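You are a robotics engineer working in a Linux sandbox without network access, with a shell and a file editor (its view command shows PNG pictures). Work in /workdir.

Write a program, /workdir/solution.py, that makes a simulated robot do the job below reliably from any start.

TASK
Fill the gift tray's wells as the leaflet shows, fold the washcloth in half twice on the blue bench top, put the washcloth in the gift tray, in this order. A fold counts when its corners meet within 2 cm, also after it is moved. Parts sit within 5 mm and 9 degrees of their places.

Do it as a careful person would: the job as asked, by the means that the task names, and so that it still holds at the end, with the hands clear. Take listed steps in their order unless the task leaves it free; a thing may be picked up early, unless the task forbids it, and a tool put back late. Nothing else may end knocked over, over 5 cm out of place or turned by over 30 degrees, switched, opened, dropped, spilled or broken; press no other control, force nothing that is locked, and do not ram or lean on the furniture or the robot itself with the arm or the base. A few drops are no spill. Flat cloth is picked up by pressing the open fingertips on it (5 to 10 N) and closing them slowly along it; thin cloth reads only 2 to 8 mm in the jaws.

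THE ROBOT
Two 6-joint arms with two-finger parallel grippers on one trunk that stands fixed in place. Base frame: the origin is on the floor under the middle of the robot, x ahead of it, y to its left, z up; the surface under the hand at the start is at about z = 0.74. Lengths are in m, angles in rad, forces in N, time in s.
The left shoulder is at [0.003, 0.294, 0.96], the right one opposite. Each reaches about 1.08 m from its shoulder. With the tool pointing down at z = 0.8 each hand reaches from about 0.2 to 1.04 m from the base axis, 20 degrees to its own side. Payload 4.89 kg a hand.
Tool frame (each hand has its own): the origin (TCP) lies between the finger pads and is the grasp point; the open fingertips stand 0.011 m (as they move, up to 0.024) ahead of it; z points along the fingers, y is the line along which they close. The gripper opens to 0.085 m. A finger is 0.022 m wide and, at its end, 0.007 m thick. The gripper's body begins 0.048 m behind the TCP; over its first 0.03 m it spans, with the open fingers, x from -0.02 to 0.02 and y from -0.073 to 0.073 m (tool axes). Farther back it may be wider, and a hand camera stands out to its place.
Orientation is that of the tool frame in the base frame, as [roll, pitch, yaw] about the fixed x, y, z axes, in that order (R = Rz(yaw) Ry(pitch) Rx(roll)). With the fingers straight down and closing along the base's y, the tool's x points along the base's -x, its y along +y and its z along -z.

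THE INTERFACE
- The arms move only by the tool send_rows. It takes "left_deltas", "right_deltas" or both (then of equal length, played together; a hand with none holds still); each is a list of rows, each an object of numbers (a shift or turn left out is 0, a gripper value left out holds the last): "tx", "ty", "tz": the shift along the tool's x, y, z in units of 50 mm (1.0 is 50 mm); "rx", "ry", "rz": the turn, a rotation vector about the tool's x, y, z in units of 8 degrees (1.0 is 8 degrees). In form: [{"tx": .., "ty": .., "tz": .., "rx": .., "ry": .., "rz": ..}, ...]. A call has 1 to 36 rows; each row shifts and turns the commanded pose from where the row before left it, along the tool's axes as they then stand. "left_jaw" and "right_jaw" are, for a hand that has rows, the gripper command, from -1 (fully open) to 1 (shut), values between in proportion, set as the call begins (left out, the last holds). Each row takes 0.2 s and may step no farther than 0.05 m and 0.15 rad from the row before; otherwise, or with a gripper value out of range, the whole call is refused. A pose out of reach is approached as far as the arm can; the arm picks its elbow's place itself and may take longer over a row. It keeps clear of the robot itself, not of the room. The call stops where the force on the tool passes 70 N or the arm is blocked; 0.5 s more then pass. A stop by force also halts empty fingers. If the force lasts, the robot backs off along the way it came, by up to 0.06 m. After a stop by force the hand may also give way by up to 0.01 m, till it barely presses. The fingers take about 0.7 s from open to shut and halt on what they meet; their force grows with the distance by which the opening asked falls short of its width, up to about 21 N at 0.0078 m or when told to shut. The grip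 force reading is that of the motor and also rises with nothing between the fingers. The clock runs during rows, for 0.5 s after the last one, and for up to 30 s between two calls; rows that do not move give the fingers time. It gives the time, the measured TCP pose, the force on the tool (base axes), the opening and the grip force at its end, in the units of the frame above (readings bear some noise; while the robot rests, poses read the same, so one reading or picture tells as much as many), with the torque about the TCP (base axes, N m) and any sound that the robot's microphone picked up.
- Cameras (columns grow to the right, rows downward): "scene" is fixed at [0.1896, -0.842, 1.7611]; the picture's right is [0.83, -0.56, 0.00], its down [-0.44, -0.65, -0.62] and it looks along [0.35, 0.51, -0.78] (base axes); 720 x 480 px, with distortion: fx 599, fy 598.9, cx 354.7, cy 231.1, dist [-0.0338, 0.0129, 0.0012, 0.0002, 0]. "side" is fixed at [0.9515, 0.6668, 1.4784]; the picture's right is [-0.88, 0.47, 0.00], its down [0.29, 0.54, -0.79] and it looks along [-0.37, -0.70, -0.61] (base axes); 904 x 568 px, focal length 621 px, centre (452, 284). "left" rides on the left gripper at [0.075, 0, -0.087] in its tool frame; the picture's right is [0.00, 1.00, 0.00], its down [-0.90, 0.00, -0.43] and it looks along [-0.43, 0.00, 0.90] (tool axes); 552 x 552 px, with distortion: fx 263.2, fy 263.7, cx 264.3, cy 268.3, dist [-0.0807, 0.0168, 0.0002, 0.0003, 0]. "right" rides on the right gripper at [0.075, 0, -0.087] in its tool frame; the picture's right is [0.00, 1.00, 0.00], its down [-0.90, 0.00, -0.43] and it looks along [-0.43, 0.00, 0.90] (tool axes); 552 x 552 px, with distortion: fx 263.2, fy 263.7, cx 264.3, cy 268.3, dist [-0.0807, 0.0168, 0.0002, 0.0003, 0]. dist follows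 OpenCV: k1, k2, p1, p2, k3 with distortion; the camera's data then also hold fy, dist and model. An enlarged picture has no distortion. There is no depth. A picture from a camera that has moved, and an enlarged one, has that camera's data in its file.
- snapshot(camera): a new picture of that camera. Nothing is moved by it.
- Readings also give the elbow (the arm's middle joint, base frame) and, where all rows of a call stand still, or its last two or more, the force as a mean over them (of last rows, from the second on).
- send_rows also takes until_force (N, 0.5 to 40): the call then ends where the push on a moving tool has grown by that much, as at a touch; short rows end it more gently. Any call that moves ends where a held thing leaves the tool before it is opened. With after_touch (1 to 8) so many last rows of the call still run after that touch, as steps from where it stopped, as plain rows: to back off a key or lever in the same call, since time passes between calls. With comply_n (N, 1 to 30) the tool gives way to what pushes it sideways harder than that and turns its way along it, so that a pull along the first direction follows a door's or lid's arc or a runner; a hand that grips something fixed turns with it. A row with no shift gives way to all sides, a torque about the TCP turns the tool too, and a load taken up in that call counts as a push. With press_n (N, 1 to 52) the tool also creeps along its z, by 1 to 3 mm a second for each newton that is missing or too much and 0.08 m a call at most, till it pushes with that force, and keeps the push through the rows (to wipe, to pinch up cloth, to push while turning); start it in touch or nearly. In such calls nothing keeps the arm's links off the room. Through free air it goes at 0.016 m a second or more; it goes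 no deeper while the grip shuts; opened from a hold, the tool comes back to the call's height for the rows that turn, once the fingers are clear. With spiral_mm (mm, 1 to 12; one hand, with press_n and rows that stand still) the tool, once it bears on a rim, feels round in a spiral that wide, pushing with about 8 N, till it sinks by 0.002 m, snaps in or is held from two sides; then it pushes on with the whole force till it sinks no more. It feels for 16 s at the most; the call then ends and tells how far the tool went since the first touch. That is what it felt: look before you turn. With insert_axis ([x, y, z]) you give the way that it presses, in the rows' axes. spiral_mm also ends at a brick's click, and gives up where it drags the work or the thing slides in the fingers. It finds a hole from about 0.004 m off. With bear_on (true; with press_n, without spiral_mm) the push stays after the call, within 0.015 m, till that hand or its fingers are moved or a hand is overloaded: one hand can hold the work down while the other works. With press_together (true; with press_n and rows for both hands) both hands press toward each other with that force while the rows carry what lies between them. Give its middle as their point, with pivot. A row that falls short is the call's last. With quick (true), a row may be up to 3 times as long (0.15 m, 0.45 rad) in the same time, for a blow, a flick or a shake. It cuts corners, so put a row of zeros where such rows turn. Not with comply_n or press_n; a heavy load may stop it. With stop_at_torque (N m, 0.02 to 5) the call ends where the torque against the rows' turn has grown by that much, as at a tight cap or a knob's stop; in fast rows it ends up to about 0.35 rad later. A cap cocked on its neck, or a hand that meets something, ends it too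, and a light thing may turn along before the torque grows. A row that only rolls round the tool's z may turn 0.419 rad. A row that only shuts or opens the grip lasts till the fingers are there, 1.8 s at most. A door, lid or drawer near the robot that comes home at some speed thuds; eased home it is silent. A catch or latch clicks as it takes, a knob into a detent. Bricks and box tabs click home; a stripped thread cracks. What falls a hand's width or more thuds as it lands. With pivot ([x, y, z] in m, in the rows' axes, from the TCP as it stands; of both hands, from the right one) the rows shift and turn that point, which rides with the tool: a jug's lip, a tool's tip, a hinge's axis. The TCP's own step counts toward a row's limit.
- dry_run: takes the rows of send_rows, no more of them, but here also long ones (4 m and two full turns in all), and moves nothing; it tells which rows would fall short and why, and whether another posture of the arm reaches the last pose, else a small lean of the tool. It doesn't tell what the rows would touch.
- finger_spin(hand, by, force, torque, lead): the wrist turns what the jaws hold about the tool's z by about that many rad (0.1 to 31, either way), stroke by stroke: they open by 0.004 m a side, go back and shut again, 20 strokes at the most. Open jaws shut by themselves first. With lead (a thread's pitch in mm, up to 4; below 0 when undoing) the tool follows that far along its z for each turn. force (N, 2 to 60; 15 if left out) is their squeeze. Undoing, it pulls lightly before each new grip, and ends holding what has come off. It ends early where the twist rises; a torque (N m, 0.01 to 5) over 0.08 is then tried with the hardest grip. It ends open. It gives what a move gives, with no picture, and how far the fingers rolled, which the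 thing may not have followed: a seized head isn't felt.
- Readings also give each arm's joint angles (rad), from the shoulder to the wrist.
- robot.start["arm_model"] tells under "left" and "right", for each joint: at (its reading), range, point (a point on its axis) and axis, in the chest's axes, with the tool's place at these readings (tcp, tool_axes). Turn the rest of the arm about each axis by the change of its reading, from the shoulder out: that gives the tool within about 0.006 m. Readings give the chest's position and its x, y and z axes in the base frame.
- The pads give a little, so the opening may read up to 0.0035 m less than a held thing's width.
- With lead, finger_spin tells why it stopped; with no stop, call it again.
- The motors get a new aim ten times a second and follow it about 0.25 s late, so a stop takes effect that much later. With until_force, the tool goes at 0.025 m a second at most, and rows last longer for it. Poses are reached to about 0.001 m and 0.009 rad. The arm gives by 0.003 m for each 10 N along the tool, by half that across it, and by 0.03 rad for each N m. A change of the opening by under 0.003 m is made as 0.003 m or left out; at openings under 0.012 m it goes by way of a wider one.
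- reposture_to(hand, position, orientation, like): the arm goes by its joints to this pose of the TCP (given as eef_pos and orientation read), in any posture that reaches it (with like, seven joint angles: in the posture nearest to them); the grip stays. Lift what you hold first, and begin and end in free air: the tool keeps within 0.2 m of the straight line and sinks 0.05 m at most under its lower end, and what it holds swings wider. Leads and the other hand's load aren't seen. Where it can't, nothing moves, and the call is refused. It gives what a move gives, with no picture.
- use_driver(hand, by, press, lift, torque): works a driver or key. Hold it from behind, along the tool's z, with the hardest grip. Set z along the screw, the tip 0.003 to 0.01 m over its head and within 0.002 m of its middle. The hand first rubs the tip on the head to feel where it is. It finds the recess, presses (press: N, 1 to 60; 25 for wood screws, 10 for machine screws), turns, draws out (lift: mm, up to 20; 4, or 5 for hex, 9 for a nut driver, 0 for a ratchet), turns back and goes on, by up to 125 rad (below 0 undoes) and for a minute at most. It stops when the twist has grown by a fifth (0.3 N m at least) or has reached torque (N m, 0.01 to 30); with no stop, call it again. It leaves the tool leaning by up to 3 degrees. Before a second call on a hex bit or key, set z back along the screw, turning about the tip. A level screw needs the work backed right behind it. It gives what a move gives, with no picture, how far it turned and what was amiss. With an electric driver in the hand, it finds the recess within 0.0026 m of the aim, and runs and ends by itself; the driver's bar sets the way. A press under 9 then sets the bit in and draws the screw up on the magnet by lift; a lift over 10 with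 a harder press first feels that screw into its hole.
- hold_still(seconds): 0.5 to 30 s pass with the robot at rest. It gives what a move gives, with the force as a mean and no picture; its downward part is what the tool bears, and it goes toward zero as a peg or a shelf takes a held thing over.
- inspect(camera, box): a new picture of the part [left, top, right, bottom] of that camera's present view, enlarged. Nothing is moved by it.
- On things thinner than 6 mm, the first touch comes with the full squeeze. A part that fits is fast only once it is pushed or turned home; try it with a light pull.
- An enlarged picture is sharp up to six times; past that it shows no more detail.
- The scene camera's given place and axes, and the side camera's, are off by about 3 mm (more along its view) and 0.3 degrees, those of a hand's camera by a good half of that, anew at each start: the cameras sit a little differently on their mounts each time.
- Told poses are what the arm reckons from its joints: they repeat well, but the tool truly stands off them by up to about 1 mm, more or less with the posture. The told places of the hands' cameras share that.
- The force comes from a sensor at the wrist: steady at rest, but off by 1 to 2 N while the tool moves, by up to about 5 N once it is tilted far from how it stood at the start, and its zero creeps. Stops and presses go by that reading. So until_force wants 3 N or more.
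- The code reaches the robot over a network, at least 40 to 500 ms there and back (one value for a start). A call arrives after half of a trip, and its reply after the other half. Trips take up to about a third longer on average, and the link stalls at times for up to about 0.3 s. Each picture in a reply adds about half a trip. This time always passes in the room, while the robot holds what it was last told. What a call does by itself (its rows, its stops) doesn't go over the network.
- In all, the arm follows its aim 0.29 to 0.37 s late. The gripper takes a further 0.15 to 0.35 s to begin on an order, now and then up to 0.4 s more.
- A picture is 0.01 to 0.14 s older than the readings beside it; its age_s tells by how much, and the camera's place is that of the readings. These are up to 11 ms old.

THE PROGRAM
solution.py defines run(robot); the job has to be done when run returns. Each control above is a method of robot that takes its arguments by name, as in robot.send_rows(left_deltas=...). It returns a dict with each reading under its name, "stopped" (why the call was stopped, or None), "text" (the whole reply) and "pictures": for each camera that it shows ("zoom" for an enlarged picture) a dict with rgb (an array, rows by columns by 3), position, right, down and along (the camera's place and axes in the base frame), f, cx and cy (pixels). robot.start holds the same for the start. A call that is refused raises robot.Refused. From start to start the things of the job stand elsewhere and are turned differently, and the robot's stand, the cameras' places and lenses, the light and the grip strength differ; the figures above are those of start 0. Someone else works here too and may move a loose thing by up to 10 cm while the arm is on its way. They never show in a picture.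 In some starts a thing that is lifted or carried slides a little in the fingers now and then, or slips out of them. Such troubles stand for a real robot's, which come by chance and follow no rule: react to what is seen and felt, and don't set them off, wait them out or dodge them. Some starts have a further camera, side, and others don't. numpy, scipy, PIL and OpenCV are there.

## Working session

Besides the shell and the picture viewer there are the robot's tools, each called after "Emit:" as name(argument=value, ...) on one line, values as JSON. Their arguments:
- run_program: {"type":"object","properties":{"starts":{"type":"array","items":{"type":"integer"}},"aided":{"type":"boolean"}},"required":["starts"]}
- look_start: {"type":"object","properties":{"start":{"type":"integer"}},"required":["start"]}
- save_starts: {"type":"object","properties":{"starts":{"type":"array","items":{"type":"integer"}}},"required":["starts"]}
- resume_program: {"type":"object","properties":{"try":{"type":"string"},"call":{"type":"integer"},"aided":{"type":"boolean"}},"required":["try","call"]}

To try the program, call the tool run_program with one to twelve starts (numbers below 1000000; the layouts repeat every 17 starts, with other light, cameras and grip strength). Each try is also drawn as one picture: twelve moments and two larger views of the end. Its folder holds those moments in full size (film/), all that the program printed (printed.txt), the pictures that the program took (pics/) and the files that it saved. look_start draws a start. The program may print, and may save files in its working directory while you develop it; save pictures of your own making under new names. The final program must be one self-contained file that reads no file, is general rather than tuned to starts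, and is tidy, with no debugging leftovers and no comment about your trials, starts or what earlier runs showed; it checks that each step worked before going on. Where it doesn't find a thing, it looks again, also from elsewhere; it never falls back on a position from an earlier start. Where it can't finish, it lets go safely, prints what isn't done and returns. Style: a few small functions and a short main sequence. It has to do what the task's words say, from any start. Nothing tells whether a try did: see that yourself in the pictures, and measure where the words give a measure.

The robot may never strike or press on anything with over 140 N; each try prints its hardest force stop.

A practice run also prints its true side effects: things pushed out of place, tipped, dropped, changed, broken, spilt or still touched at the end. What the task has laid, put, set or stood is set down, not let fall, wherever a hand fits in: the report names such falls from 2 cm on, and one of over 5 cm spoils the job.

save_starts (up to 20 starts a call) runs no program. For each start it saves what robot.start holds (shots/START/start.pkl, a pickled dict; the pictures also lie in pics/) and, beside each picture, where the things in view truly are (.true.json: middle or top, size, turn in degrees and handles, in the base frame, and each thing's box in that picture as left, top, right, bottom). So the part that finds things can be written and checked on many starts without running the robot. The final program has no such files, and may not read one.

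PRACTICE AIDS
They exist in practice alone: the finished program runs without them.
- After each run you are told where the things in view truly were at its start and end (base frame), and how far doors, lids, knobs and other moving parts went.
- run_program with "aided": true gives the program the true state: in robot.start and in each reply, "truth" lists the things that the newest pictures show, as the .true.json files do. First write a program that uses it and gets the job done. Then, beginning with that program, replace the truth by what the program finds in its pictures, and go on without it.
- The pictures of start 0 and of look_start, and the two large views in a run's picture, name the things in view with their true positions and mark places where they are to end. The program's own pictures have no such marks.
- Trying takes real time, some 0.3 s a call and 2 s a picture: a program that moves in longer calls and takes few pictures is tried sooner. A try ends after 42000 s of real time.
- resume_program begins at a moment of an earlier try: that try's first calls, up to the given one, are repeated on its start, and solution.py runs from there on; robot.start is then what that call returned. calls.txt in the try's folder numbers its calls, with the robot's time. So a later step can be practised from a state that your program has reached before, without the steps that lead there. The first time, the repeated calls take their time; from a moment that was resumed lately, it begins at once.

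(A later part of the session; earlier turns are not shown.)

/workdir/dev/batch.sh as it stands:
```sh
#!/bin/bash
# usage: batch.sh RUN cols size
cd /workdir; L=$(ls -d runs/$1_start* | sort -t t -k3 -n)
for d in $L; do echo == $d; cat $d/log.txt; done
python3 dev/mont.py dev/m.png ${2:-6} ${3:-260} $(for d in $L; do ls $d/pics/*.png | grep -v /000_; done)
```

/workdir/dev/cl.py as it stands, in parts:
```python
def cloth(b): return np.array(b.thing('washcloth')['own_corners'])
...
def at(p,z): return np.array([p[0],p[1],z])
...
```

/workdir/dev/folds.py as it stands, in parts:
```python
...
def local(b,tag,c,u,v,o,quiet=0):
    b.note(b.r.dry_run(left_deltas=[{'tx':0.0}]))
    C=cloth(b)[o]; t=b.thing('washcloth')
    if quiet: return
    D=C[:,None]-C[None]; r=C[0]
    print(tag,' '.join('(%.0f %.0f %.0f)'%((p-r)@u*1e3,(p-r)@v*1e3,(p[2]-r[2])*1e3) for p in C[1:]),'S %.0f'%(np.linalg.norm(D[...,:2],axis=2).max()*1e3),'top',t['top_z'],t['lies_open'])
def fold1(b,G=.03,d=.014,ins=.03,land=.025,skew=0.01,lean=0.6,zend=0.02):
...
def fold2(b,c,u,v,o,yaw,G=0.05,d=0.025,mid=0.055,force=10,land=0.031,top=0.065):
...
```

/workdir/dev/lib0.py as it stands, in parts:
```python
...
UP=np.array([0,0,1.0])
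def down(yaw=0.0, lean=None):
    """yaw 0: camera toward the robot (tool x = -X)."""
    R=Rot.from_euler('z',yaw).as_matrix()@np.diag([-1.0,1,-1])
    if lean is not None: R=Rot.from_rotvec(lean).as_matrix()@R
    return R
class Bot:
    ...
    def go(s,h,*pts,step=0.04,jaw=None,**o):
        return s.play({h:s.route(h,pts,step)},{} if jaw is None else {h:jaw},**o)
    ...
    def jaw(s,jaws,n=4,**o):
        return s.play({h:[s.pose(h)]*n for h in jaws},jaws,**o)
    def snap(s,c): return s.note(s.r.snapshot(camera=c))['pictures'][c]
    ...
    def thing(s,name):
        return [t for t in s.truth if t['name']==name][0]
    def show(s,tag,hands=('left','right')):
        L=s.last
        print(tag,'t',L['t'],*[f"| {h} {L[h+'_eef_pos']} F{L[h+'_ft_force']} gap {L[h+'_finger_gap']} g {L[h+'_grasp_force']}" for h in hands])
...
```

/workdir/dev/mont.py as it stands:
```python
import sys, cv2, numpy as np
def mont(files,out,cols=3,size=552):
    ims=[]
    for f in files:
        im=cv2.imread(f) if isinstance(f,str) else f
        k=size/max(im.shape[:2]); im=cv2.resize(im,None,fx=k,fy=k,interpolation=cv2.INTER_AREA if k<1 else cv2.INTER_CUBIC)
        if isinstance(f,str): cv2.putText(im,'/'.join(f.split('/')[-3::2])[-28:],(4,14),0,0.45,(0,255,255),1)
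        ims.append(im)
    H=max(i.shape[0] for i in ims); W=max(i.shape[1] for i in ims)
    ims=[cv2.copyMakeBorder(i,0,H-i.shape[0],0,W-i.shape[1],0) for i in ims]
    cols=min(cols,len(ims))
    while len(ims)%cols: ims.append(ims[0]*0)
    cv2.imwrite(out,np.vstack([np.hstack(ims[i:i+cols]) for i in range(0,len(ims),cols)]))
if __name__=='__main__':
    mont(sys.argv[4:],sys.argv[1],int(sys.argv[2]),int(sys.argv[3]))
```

View /workdir/dev/m.png

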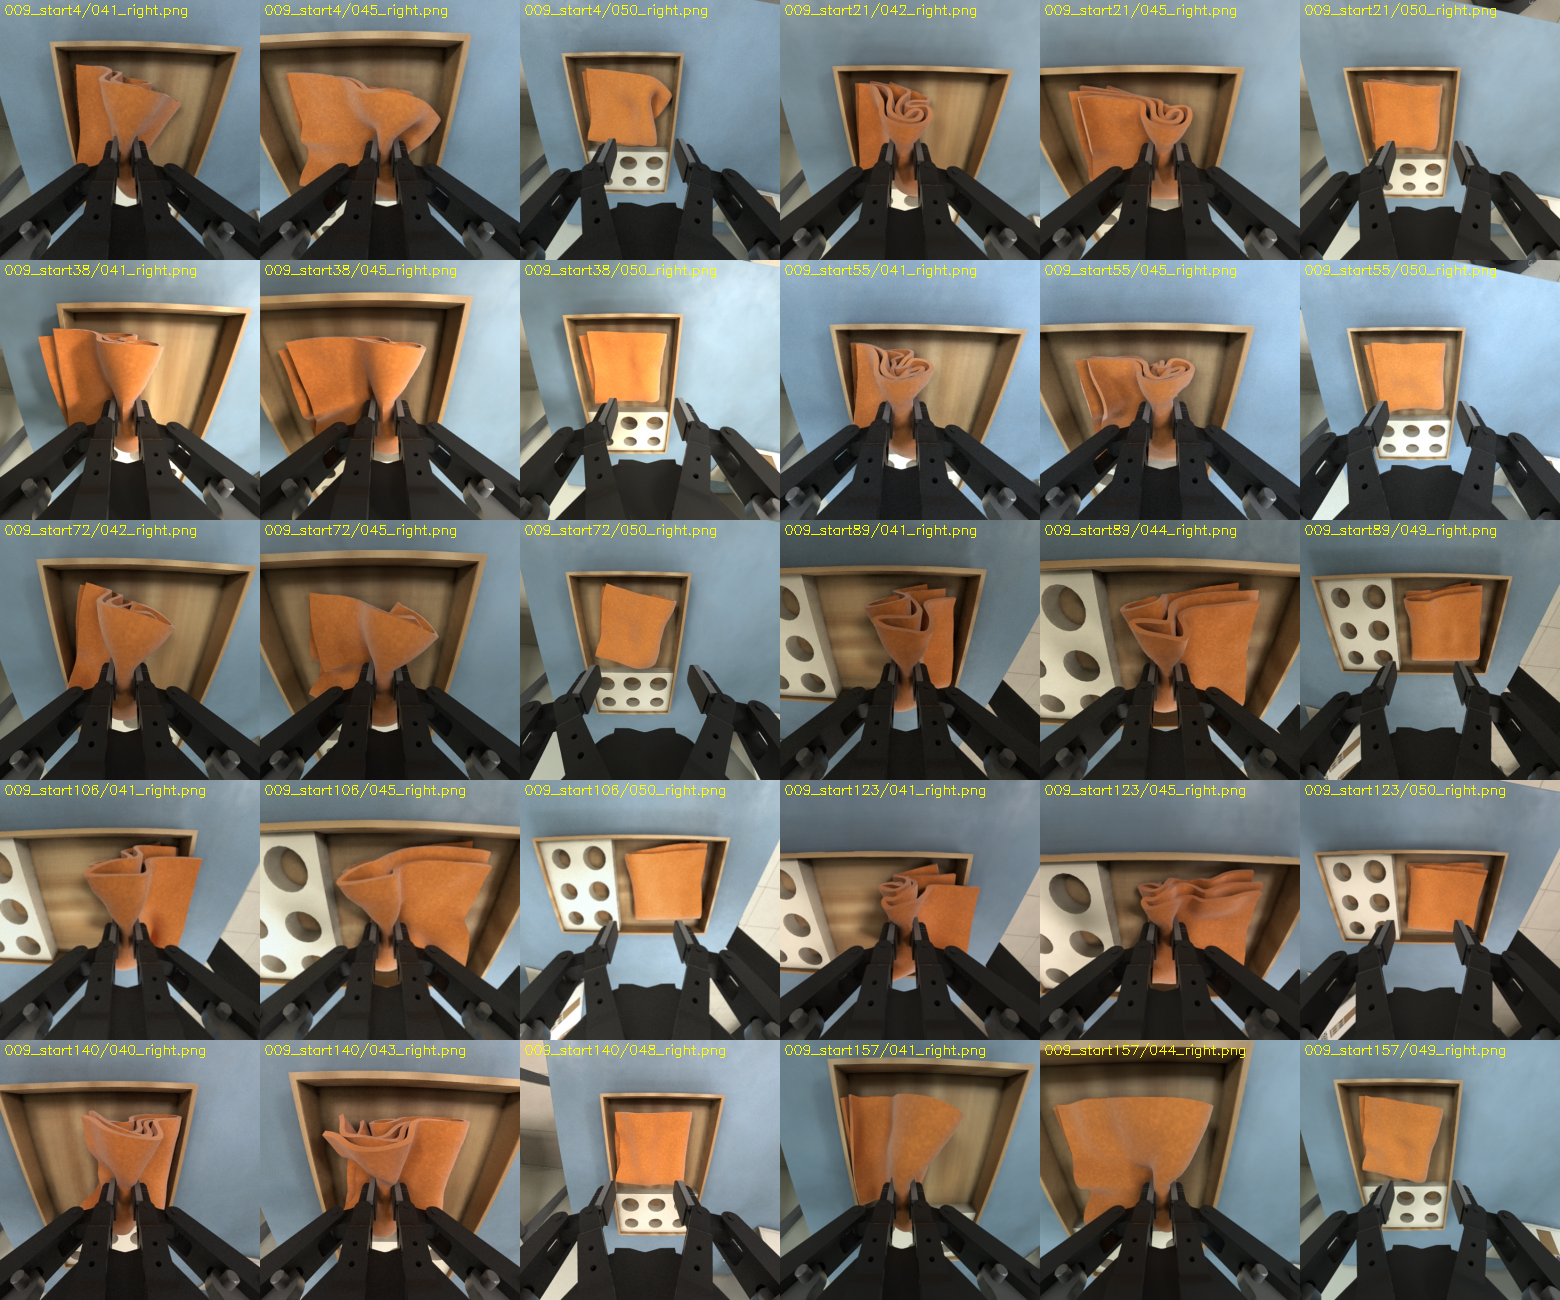

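```bash
cd /workdir; cat > dev/e8.py <<'E'
def carry(b,c,u,v,o,yaw,over=0.035,th=55,lat=0.035,endtilt=15,way=None,zend=0.012,push=4):
    h='right'
    top=b.thing('blue bench top'); edge=top['top'][0]-top['size'][1]/2
    tray=[t for t in b.truth if t['name']=='gift tray' and 'top' in t][0]
    k=cloth(b)[o][0]; P=k+0.075*u+0.068*v
    R=down(yaw); X=np.array([1.0,0,0]); Y=np.array([0,1.0,0])
    b.go(h,(at(P,0.86),R),(at(P,0.785),R),jaw=0.06)
    b.jaw({h:0.06},n=5,press_n=push)
    p=b.pose(h)[0]; q=np.array([edge-over+0.075,p[1],p[2]])
    b.go(h,(q,down(0)),step=0.008,press_n=push); b.show('slid',[h])
    b.go(h,(at(q,0.86),down(0))); local(b,'SLID',c,X,Y,o); print(np.round(cloth(b)[o]-[edge,0,0.74],3).tolist()); 
    k=cloth(b)[o][0]
    t=np.radians(th); G=0.075
    Q=Rot.from_rotvec([0,-t,0]).as_matrix()@down(np.pi/2); zt=Q[:,2]; n=np.array([np.cos(t),0,np.sin(t)])
    def tcp(x,z): return np.array([edge+x,k[1]+lat,0.74+z])+n*G/2-zt*0.016
    b.go(h,(tcp(-0.08,0.08),Q),(tcp(-0.06,-0.024),Q),jaw=G)
    b.go(h,(tcp(-0.009,-0.024),Q),step=0.015); b.snap(h)
    b.go(h,(tcp(-0.008,0.002),Q),step=0.01)
    b.jaw({h:0.04},n=2); b.jaw({h:0.0},n=4); print('gap',b.last[h+'_finger_gap'],b.last[h+'_grasp_force']); local(b,'held',c,X,Y,o); b.snap(h)
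    tip=b.pose(h)[0]+0.023*zt
    depth=np.linalg.norm((cloth(b).mean(0)-tip)[[0,2]]); print('depth',round(depth,3))
    def pose(p,tilt,dy=0):
        Z=Rot.from_euler('z',dy).as_matrix()
        QQ=Z@Rot.from_rotvec([0,-tilt,0]).as_matrix()@down(np.pi/2)
        return p-0.023*QQ[:,2],QQ
    b.go(h,pose(tip+[0.015,0,0.04],t*0.9),pose(tip+[0.06,0,0.11],t*0.6),pose(tip+[0.08,0,0.19],t*0.5),step=0.02); local(b,'hang',c,X,Y,o)
    dy=(np.radians(tray['yaw'])+np.pi/4)%(np.pi/2)-np.pi/4
    Z=Rot.from_euler('z',dy); u2,v2=Z.apply(X),Z.apply(Y)
    Lb=0.14-0.03
    T=at(np.array(tray['top'])-u2*(0.072-0.03)+v2*(lat-0.07),0.745+0.008+zend)
    way=way or [(1.15,1.0),(0.7,0.5),(0.3,0.13),(0,0.0)]
    et=np.radians(endtilt)
    def w(s,z): return pose(T+u2*Lb*s+UP*Lb*z,et+(t*0.5-et)*min(1,z*2),dy)
    b.go(h,w(way[0][0],1.6),step=0.03)
    b.go(h,*[w(*a) for a in way[:2]],step=0.015); b.snap(h)
    b.go(h,*[w(*a) for a in way[2:]],step=0.012); b.show('low',[h]); local(b,'low',c,u2,v2,o); b.snap(h)
    b.jaw({h:0.03})
    p,QQ=b.pose(h)
    b.go(h,(p+0.015*UP-0.008*u2,QQ),(p+0.05*UP-0.035*u2,QQ),step=0.01); b.go(h,(at(tray['top'],0.9),down(np.pi/2+dy))); local(b,'END',c,u2,v2,o); b.snap(h)
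    print('off centre',np.round((np.array(b.thing('washcloth')['centre'])-tray['top'])@np.array([u2,v2]).T,3))
F2=dict(d=.028,land=.031,mid=.05)
V=[ (dict(), F2, dict()),
    (dict(), F2, dict(lat=.07)),
    (dict(), F2, dict(over=.045,th=65)),
    (dict(), F2, dict(over=.03,lat=.025)),
    (dict(), F2, dict(lat=.05,endtilt=30,zend=.02)),
    (dict(), F2, dict(lat=.05,endtilt=0,push=3)),
]
def run(robot):
    k=(int(os.getcwd().split('start')[-1])//17)%len(V)
    sys.stdout=open('log.txt','w',buffering=1)
    b=Bot(robot); t0=time.time(); print(V[k][2])
    a=fold1(b,**V[k][0])
    fold2(b,*a,**V[k][1])
    carry(b,*a,**V[k][2])
E
cat dev/lib0.py dev/cl.py dev/folds.py dev/e8.py > solution.py
```

```text
(no output)
```

Emit:
run_program(starts=[4,21,38,55,72,89], aided=true)

```text
start 4: the program ran to its end; ended at 91 s after 46 calls; force stops 0; side effects: none; picture: runs/010_start4/film.png
truly, at the start (base frame, m): gift tray middle [0.747, -0.436, 0.756], turned -83.0 degrees; shampoo miniature middle [0.529, 0.3, 0.784], turned -137.0 degrees; cologne miniature middle [0.714, 0.325, 0.784], turned 45.0 degrees; lotion miniature middle [0.569, 0.429, 0.784], turned -84.0 degrees; bath salt jar middle [0.608, 0.309, 0.766], turned -20.0 degrees; face cream jar middle [0.708, 0.516, 0.766], turned -34.0 degrees; body scrub jar middle [0.579, 0.492, 0.766], turned -85.0 degrees; washcloth middle [0.697, 0.028, 0.743], its own corners [[0.564, 0.171, 0.743], [0.554, -0.104, 0.743], [0.832, -0.116, 0.743], [0.843, 0.162, 0.744]], 100% lying open; blue bench top top [0.83, 0.05, 0.74], turned 90.0 degrees; gift tray top [0.685, -0.443, 0.745], turned -83.0 degrees
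truly, at the end (base frame, m): gift tray middle [0.747, -0.436, 0.756], turned -83.0 degrees; shampoo miniature middle [0.529, 0.3, 0.784], turned -137.0 degrees; cologne miniature middle [0.714, 0.325, 0.784], turned 45.0 degrees; lotion miniature middle [0.569, 0.429, 0.784], turned -84.0 degrees; bath salt jar middle [0.608, 0.309, 0.766], turned -20.0 degrees; face cream jar middle [0.708, 0.516, 0.766], turned -34.0 degrees; body scrub jar middle [0.579, 0.492, 0.766], turned -85.0 degrees; washcloth middle [0.685, -0.456, 0.761], its own corners [[0.61, -0.52, 0.755], [0.621, -0.464, 0.748], [0.624, -0.526, 0.748], [0.612, -0.532, 0.749]], 27% lying open; blue bench top top [0.83, 0.05, 0.74], turned 90.0 degrees; gift tray top [0.685, -0.443, 0.745], turned -83.0 degrees

start 21: the program ran to its end; ended at 89 s after 46 calls; force stops 0; side effects: none; picture: runs/010_start21/film.png
truly, at the start (base frame, m): gift tray middle [0.747, -0.436, 0.756], turned -83.0 degrees; shampoo miniature middle [0.529, 0.3, 0.784], turned -137.0 degrees; cologne miniature middle [0.714, 0.325, 0.784], turned 45.0 degrees; lotion miniature middle [0.569, 0.429, 0.784], turned -84.0 degrees; bath salt jar middle [0.608, 0.309, 0.766], turned -20.0 degrees; face cream jar middle [0.708, 0.516, 0.766], turned -34.0 degrees; body scrub jar middle [0.579, 0.492, 0.766], turned -85.0 degrees; washcloth middle [0.697, 0.028, 0.743], its own corners [[0.564, 0.171, 0.743], [0.554, -0.104, 0.743], [0.832, -0.116, 0.743], [0.843, 0.162, 0.744]], 100% lying open; blue bench top top [0.83, 0.05, 0.74], turned 90.0 degrees; gift tray top [0.685, -0.443, 0.745], turned -83.0 degrees; leaflet middle [1.012, 0.084, 0.873], turned -100.0 degrees
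truly, at the end (base frame, m): gift tray middle [0.747, -0.436, 0.756], turned -83.0 degrees; shampoo miniature middle [0.529, 0.3, 0.784], turned -137.0 degrees; cologne miniature middle [0.714, 0.325, 0.784], turned 45.0 degrees; lotion miniature middle [0.569, 0.429, 0.784], turned -84.0 degrees; bath salt jar middle [0.608, 0.309, 0.766], turned -20.0 degrees; face cream jar middle [0.708, 0.516, 0.766], turned -34.0 degrees; body scrub jar middle [0.579, 0.492, 0.766], turned -85.0 degrees; washcloth middle [0.675, -0.447, 0.759], its own corners [[0.603, -0.518, 0.773], [0.643, -0.365, 0.751], [0.617, -0.526, 0.749], [0.605, -0.533, 0.754]], 28% lying open; blue bench top top [0.83, 0.05, 0.74], turned 90.0 degrees; gift tray top [0.685, -0.443, 0.745], turned -83.0 degrees

start 38: the program ran to its end; ended at 100 s after 46 calls; force stops 0; side effects: none; picture: runs/010_start38/film.png
truly, at the start (base frame, m): gift tray middle [0.746, -0.436, 0.756], turned -83.0 degrees; shampoo miniature middle [0.529, 0.299, 0.784], turned -137.0 degrees; cologne miniature middle [0.714, 0.324, 0.784], turned 45.0 degrees; lotion miniature middle [0.57, 0.429, 0.784], turned -84.0 degrees; bath salt jar middle [0.608, 0.308, 0.766], turned -20.0 degrees; face cream jar middle [0.708, 0.516, 0.766], turned -34.0 degrees; body scrub jar middle [0.58, 0.492, 0.766], turned -85.0 degrees; washcloth middle [0.697, 0.028, 0.743], its own corners [[0.564, 0.17, 0.743], [0.554, -0.105, 0.743], [0.831, -0.116, 0.743], [0.843, 0.161, 0.744]], 100% lying open; blue bench top top [0.83, 0.05, 0.74], turned 90.0 degrees; gift tray top [0.684, -0.443, 0.745], turned -83.0 degrees
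truly, at the end (base frame, m): gift tray middle [0.746, -0.436, 0.756], turned -83.0 degrees; shampoo miniature middle [0.529, 0.299, 0.784], turned -137.0 degrees; cologne miniature middle [0.714, 0.324, 0.784], turned 45.0 degrees; lotion miniature middle [0.57, 0.429, 0.784], turned -84.0 degrees; bath salt jar middle [0.608, 0.308, 0.766], turned -20.0 degrees; face cream jar middle [0.708, 0.516, 0.766], turned -34.0 degrees; body scrub jar middle [0.58, 0.492, 0.766], turned -85.0 degrees; washcloth middle [0.512, -0.033, 0.75], its own corners [[0.442, -0.091, 0.741], [0.459, -0.086, 0.718], [0.453, -0.096, 0.733], [0.443, -0.101, 0.732]], 27% lying open; blue bench top top [0.83, 0.05, 0.74], turned 90.0 degrees; gift tray top [0.684, -0.443, 0.745], turned -83.0 degrees

start 55: the program ran to its end; ended at 93 s after 46 calls; force stops 0; side effects: none; picture: runs/010_start55/film.png
truly, at the start (base frame, m): gift tray middle [0.746, -0.436, 0.756], turned -83.0 degrees; shampoo miniature middle [0.529, 0.299, 0.784], turned -137.0 degrees; cologne miniature middle [0.714, 0.324, 0.784], turned 45.0 degrees; lotion miniature middle [0.57, 0.429, 0.784], turned -84.0 degrees; bath salt jar middle [0.608, 0.308, 0.766], turned -20.0 degrees; face cream jar middle [0.708, 0.516, 0.766], turned -34.0 degrees; body scrub jar middle [0.58, 0.492, 0.766], turned -85.0 degrees; washcloth middle [0.697, 0.028, 0.743], its own corners [[0.564, 0.17, 0.743], [0.554, -0.105, 0.743], [0.831, -0.116, 0.743], [0.843, 0.161, 0.744]], 100% lying open; blue bench top top [0.83, 0.05, 0.74], turned 90.0 degrees; gift tray top [0.684, -0.443, 0.745], turned -83.0 degrees; leaflet middle [1.012, 0.084, 0.873], turned -100.0 degrees
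truly, at the end (base frame, m): gift tray middle [0.746, -0.436, 0.756], turned -83.0 degrees; shampoo miniature middle [0.529, 0.299, 0.784], turned -137.0 degrees; cologne miniature middle [0.714, 0.324, 0.784], turned 45.0 degrees; lotion miniature middle [0.57, 0.429, 0.784], turned -84.0 degrees; bath salt jar middle [0.608, 0.308, 0.766], turned -20.0 degrees; face cream jar middle [0.708, 0.516, 0.766], turned -34.0 degrees; body scrub jar middle [0.58, 0.492, 0.766], turned -85.0 degrees; washcloth middle [0.677, -0.461, 0.758], its own corners [[0.604, -0.515, 0.768], [0.621, -0.528, 0.748], [0.612, -0.526, 0.752], [0.608, -0.532, 0.758]], 27% lying open; blue bench top top [0.83, 0.05, 0.74], turned 90.0 degrees; gift tray top [0.684, -0.443, 0.745], turned -83.0 degrees

start 72: the program ran to its end; ended at 84 s after 46 calls; force stops 0; side effects: none; picture: runs/010_start72/film.png
truly, at the start (base frame, m): gift tray middle [0.746, -0.436, 0.756], turned -83.0 degrees; shampoo miniature middle [0.529, 0.299, 0.784], turned -137.0 degrees; cologne miniature middle [0.714, 0.324, 0.784], turned 45.0 degrees; lotion miniature middle [0.57, 0.429, 0.784], turned -84.0 degrees; bath salt jar middle [0.608, 0.308, 0.766], turned -20.0 degrees; face cream jar middle [0.708, 0.516, 0.766], turned -34.0 degrees; body scrub jar middle [0.58, 0.492, 0.766], turned -85.0 degrees; washcloth middle [0.697, 0.028, 0.743], its own corners [[0.564, 0.17, 0.743], [0.554, -0.105, 0.743], [0.831, -0.116, 0.743], [0.843, 0.161, 0.744]], 100% lying open; blue bench top top [0.83, 0.05, 0.74], turned 90.0 degrees; gift tray top [0.684, -0.443, 0.745], turned -83.0 degrees
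truly, at the end (base frame, m): gift tray middle [0.746, -0.436, 0.756], turned -83.0 degrees; shampoo miniature middle [0.529, 0.299, 0.784], turned -137.0 degrees; cologne miniature middle [0.714, 0.324, 0.784], turned 45.0 degrees; lotion miniature middle [0.57, 0.429, 0.784], turned -84.0 degrees; bath salt jar middle [0.608, 0.308, 0.766], turned -20.0 degrees; face cream jar middle [0.708, 0.516, 0.766], turned -34.0 degrees; body scrub jar middle [0.58, 0.492, 0.766], turned -85.0 degrees; washcloth middle [0.69, -0.44, 0.764], its own corners [[0.612, -0.52, 0.751], [0.699, -0.426, 0.747], [0.724, -0.431, 0.748], [0.616, -0.524, 0.748]], 27% lying open; blue bench top top [0.83, 0.05, 0.74], turned 90.0 degrees; gift tray top [0.684, -0.443, 0.745], turned -83.0 degrees

start 89: the program ran to its end; ended at 88 s after 46 calls; force stops 0; side effects: none; picture: runs/010_start89/film.png
truly, at the start (base frame, m): gift tray middle [0.746, -0.436, 0.756], turned -83.0 degrees; shampoo miniature middle [0.529, 0.299, 0.784], turned -137.0 degrees; cologne miniature middle [0.714, 0.324, 0.784], turned 45.0 degrees; lotion miniature middle [0.57, 0.429, 0.784], turned -84.0 degrees; bath salt jar middle [0.608, 0.308, 0.766], turned -20.0 degrees; face cream jar middle [0.708, 0.516, 0.766], turned -34.0 degrees; body scrub jar middle [0.58, 0.492, 0.766], turned -85.0 degrees; washcloth middle [0.697, 0.028, 0.743], its own corners [[0.564, 0.17, 0.743], [0.554, -0.105, 0.743], [0.831, -0.116, 0.743], [0.843, 0.161, 0.744]], 100% lying open; blue bench top top [0.83, 0.05, 0.74], turned 90.0 degrees; gift tray top [0.684, -0.443, 0.745], turned -83.0 degrees
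truly, at the end (base frame, m): gift tray middle [0.746, -0.436, 0.756], turned -83.0 degrees; shampoo miniature middle [0.529, 0.299, 0.784], turned -137.0 degrees; cologne miniature middle [0.714, 0.324, 0.784], turned 45.0 degrees; lotion miniature middle [0.57, 0.429, 0.784], turned -84.0 degrees; bath salt jar middle [0.608, 0.308, 0.766], turned -20.0 degrees; face cream jar middle [0.708, 0.516, 0.766], turned -34.0 degrees; body scrub jar middle [0.58, 0.492, 0.766], turned -85.0 degrees; washcloth middle [0.688, -0.447, 0.759], its own corners [[0.617, -0.519, 0.763], [0.619, -0.399, 0.748], [0.625, -0.527, 0.749], [0.618, -0.529, 0.755]], 28% lying open; blue bench top top [0.83, 0.05, 0.74], turned 90.0 degrees; gift tray top [0.684, -0.443, 0.745], turned -83.0 degrees
```

```bash
/workdir/dev/batch.sh 010 5 300 | grep -v '^gap.*FOLD1'
```

```text
== runs/010_start4
{}
gap 8.0 FOLD2 (5 -9 6) (-5 -15 11) (-3 -6 20) S 16 top 0.772 0.28
slid t 54.1 | right [0.5297, -0.022, 0.7743] F[1.3, -0.1, 2.7] gap 0.06 g 0.5
SLID (2 -9 12) (-10 -16 13) (-9 -6 23) S 19 top 0.771 0.28
[[-0.03, -0.088, -0.007], [-0.028, -0.097, 0.005], [-0.04, -0.104, 0.006], [-0.039, -0.094, 0.016]]
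gap 0.0105 33.6
held (13 0 14) (4 -1 9) (-4 1 29) S 17 top 0.787 0.26
depth 0.022
hang (97 -40 149) (89 -42 147) (89 -38 170) S 105 top 0.985 0.15
low t 83.0 | right [0.6413, -0.4841, 0.7873] F[0.4, 0.6, 0.5] gap 0.0095 g 33.8
low (12 -63 11) (5 -67 13) (10 -63 36) S 67 top 0.793 0.24
END (-5 -62 0) (-17 -66 1) (-18 -54 7) S 69 top 0.789 0.27
off centre [-0.002 -0.013]
== runs/010_start21
{'lat': 0.07}
gap 8.4 FOLD2 (3 -9 7) (-8 -14 11) (-5 -6 21) S 17 top 0.771 0.28
slid t 55.0 | right [0.5299, -0.0203, 0.7739] F[1.0, -0.2, 2.9] gap 0.0604 g 0.2
SLID (-1 -9 11) (-13 -14 11) (-12 -5 22) S 19 top 0.769 0.28
[[-0.03, -0.087, -0.009], [-0.031, -0.096, 0.002], [-0.043, -0.101, 0.002], [-0.042, -0.092, 0.013]]
gap 0.0096 21.5
held (-2 -10 4) (-12 -7 4) (-10 -9 20) S 14 top 0.791 0.26
depth 0.052
hang (4 -126 95) (1 -122 99) (5 -137 132) S 137 top 0.995 0.17
low t 82.0 | right [0.6375, -0.4485, 0.7877] F[-1.3, -0.1, 0.3] gap 0.008 g 21.7
low (-44 -147 -3) (-54 -144 -1) (-53 -144 34) S 153 top 0.805 0.24
END (-45 -157 -2) (-58 -162 3) (-58 -147 22) S 172 top 0.798 0.28
off centre [-0.01  -0.003]
== runs/010_start38
{'over': 0.045, 'th': 65}
gap 7.2 FOLD2 (4 -10 6) (-5 -16 11) (-3 -6 21) S 17 top 0.772 0.28
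slid t 59.9 | right [0.5195, -0.0197, 0.7735] F[1.2, 0.3, 4.2] gap 0.06 g 0.6
SLID (-6 -10 15) (-16 -15 14) (-17 -5 23) S 22 top 0.77 0.27
[[-0.031, -0.086, -0.022], [-0.037, -0.096, -0.007], [-0.047, -0.101, -0.008], [-0.048, -0.091, 0.001]]
gap 0.0 28.9
held (-6 -10 15) (-16 -15 14) (-17 -5 23) S 22 top 0.77 0.27
depth 0.103
hang (-6 -10 15) (-16 -15 14) (-17 -5 23) S 22 top 0.77 0.27
low t 90.6 | right [0.6406, -0.4835, 0.7871] F[-1.1, 0.0, -0.6] gap 0.0 g 28.7
low (-7 -9 15) (-18 -13 14) (-17 -3 23) S 22 top 0.77 0.27
END (-7 -9 15) (-18 -13 14) (-17 -3 23) S 22 top 0.77 0.27
off centre [-0.121  0.428]
== runs/010_start55
{'over': 0.03, 'lat': 0.025}
gap 8.1 FOLD2 (3 -8 7) (-1 -15 14) (-1 -3 22) S 15 top 0.771 0.27
slid t 54.9 | right [0.5355, -0.0239, 0.7738] F[2.4, 1.0, 3.3] gap 0.0603 g 0.0
SLID (1 -8 12) (-4 -16 18) (-4 -4 26) S 16 top 0.77 0.28
[[-0.028, -0.091, -0.004], [-0.027, -0.099, 0.008], [-0.032, -0.107, 0.014], [-0.032, -0.095, 0.022]]
gap 0.0096 33.8
held (5 -6 17) (-5 -14 19) (-12 -4 55) S 17 top 0.798 0.25
depth 0.019
hang (9 -5 24) (2 -11 27) (12 -4 67) S 13 top 0.998 0.14
low t 84.0 | right [0.6422, -0.4928, 0.787] F[2.3, 1.7, 1.2] gap 0.0089 g 33.7
low (16 4 16) (10 -1 21) (29 8 58) S 30 top 0.806 0.24
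END (-9 3 4) (-13 -2 10) (-15 15 20) S 21 top 0.778 0.27
off centre [-0.009 -0.017]
== runs/010_start72
{'lat': 0.05, 'endtilt': 30, 'zend': 0.02}
gap 7.5 FOLD2 (4 -8 7) (-5 -12 13) (-3 -4 21) S 13 top 0.77 0.28
slid t 51.5 | right [0.5303, -0.0276, 0.7731] F[1.4, 0.2, 3.7] gap 0.06 g 0.0
SLID (1 -9 13) (-8 -13 16) (-8 -5 23) S 15 top 0.769 0.28
[[-0.032, -0.093, -0.01], [-0.031, -0.102, 0.003], [-0.04, -0.106, 0.006], [-0.04, -0.098, 0.013]]
gap 0.0067 42.0
held (5 -9 7) (1 3 11) (6 0 32) S 13 top 0.784 0.26
depth 0.031
hang (21 -21 3) (26 -19 148) (42 -26 173) S 49 top 0.978 0.15
low t 77.8 | right [0.6331, -0.4699, 0.7936] F[-1.3, -0.2, 2.8] gap 0.0061 g 41.3
low (24 -8 1) (-89 -84 14) (-77 -88 41) S 136 top 0.799 0.25
END (24 -8 1) (-94 -87 1) (-98 -83 4) S 143 top 0.794 0.27
off centre [0.006 0.002]
== runs/010_start89
{'lat': 0.05, 'endtilt': 0, 'push': 3}
gap 8.0 FOLD2 (3 -8 7) (-5 -10 13) (-2 -3 22) S 11 top 0.769 0.27
slid t 51.8 | right [0.5304, -0.0251, 0.7742] F[1.3, 0.2, 2.6] gap 0.06 g 0.1
SLID (4 -8 8) (-4 -11 14) (-2 -3 22) S 12 top 0.769 0.27
[[-0.018, -0.092, 0.002], [-0.014, -0.1, 0.01], [-0.022, -0.103, 0.016], [-0.02, -0.095, 0.024]]
gap 0.0067 24.1
held (6 -14 8) (-3 -16 18) (2 -8 29) S 16 top 0.788 0.25
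depth 0.02
hang (73 -32 130) (85 -47 143) (107 -41 156) S 115 top 0.985 0.15
low t 82.1 | right [0.6448, -0.4675, 0.7881] F[1.2, -0.2, 1.5] gap 0.0067 g 23.9
low (-0 -127 21) (-2 -129 36) (12 -115 49) S 129 top 0.797 0.26
END (-10 -128 1) (-17 -129 7) (-17 -119 15) S 130 top 0.789 0.28
off centre [ 0.003 -0.004]
```

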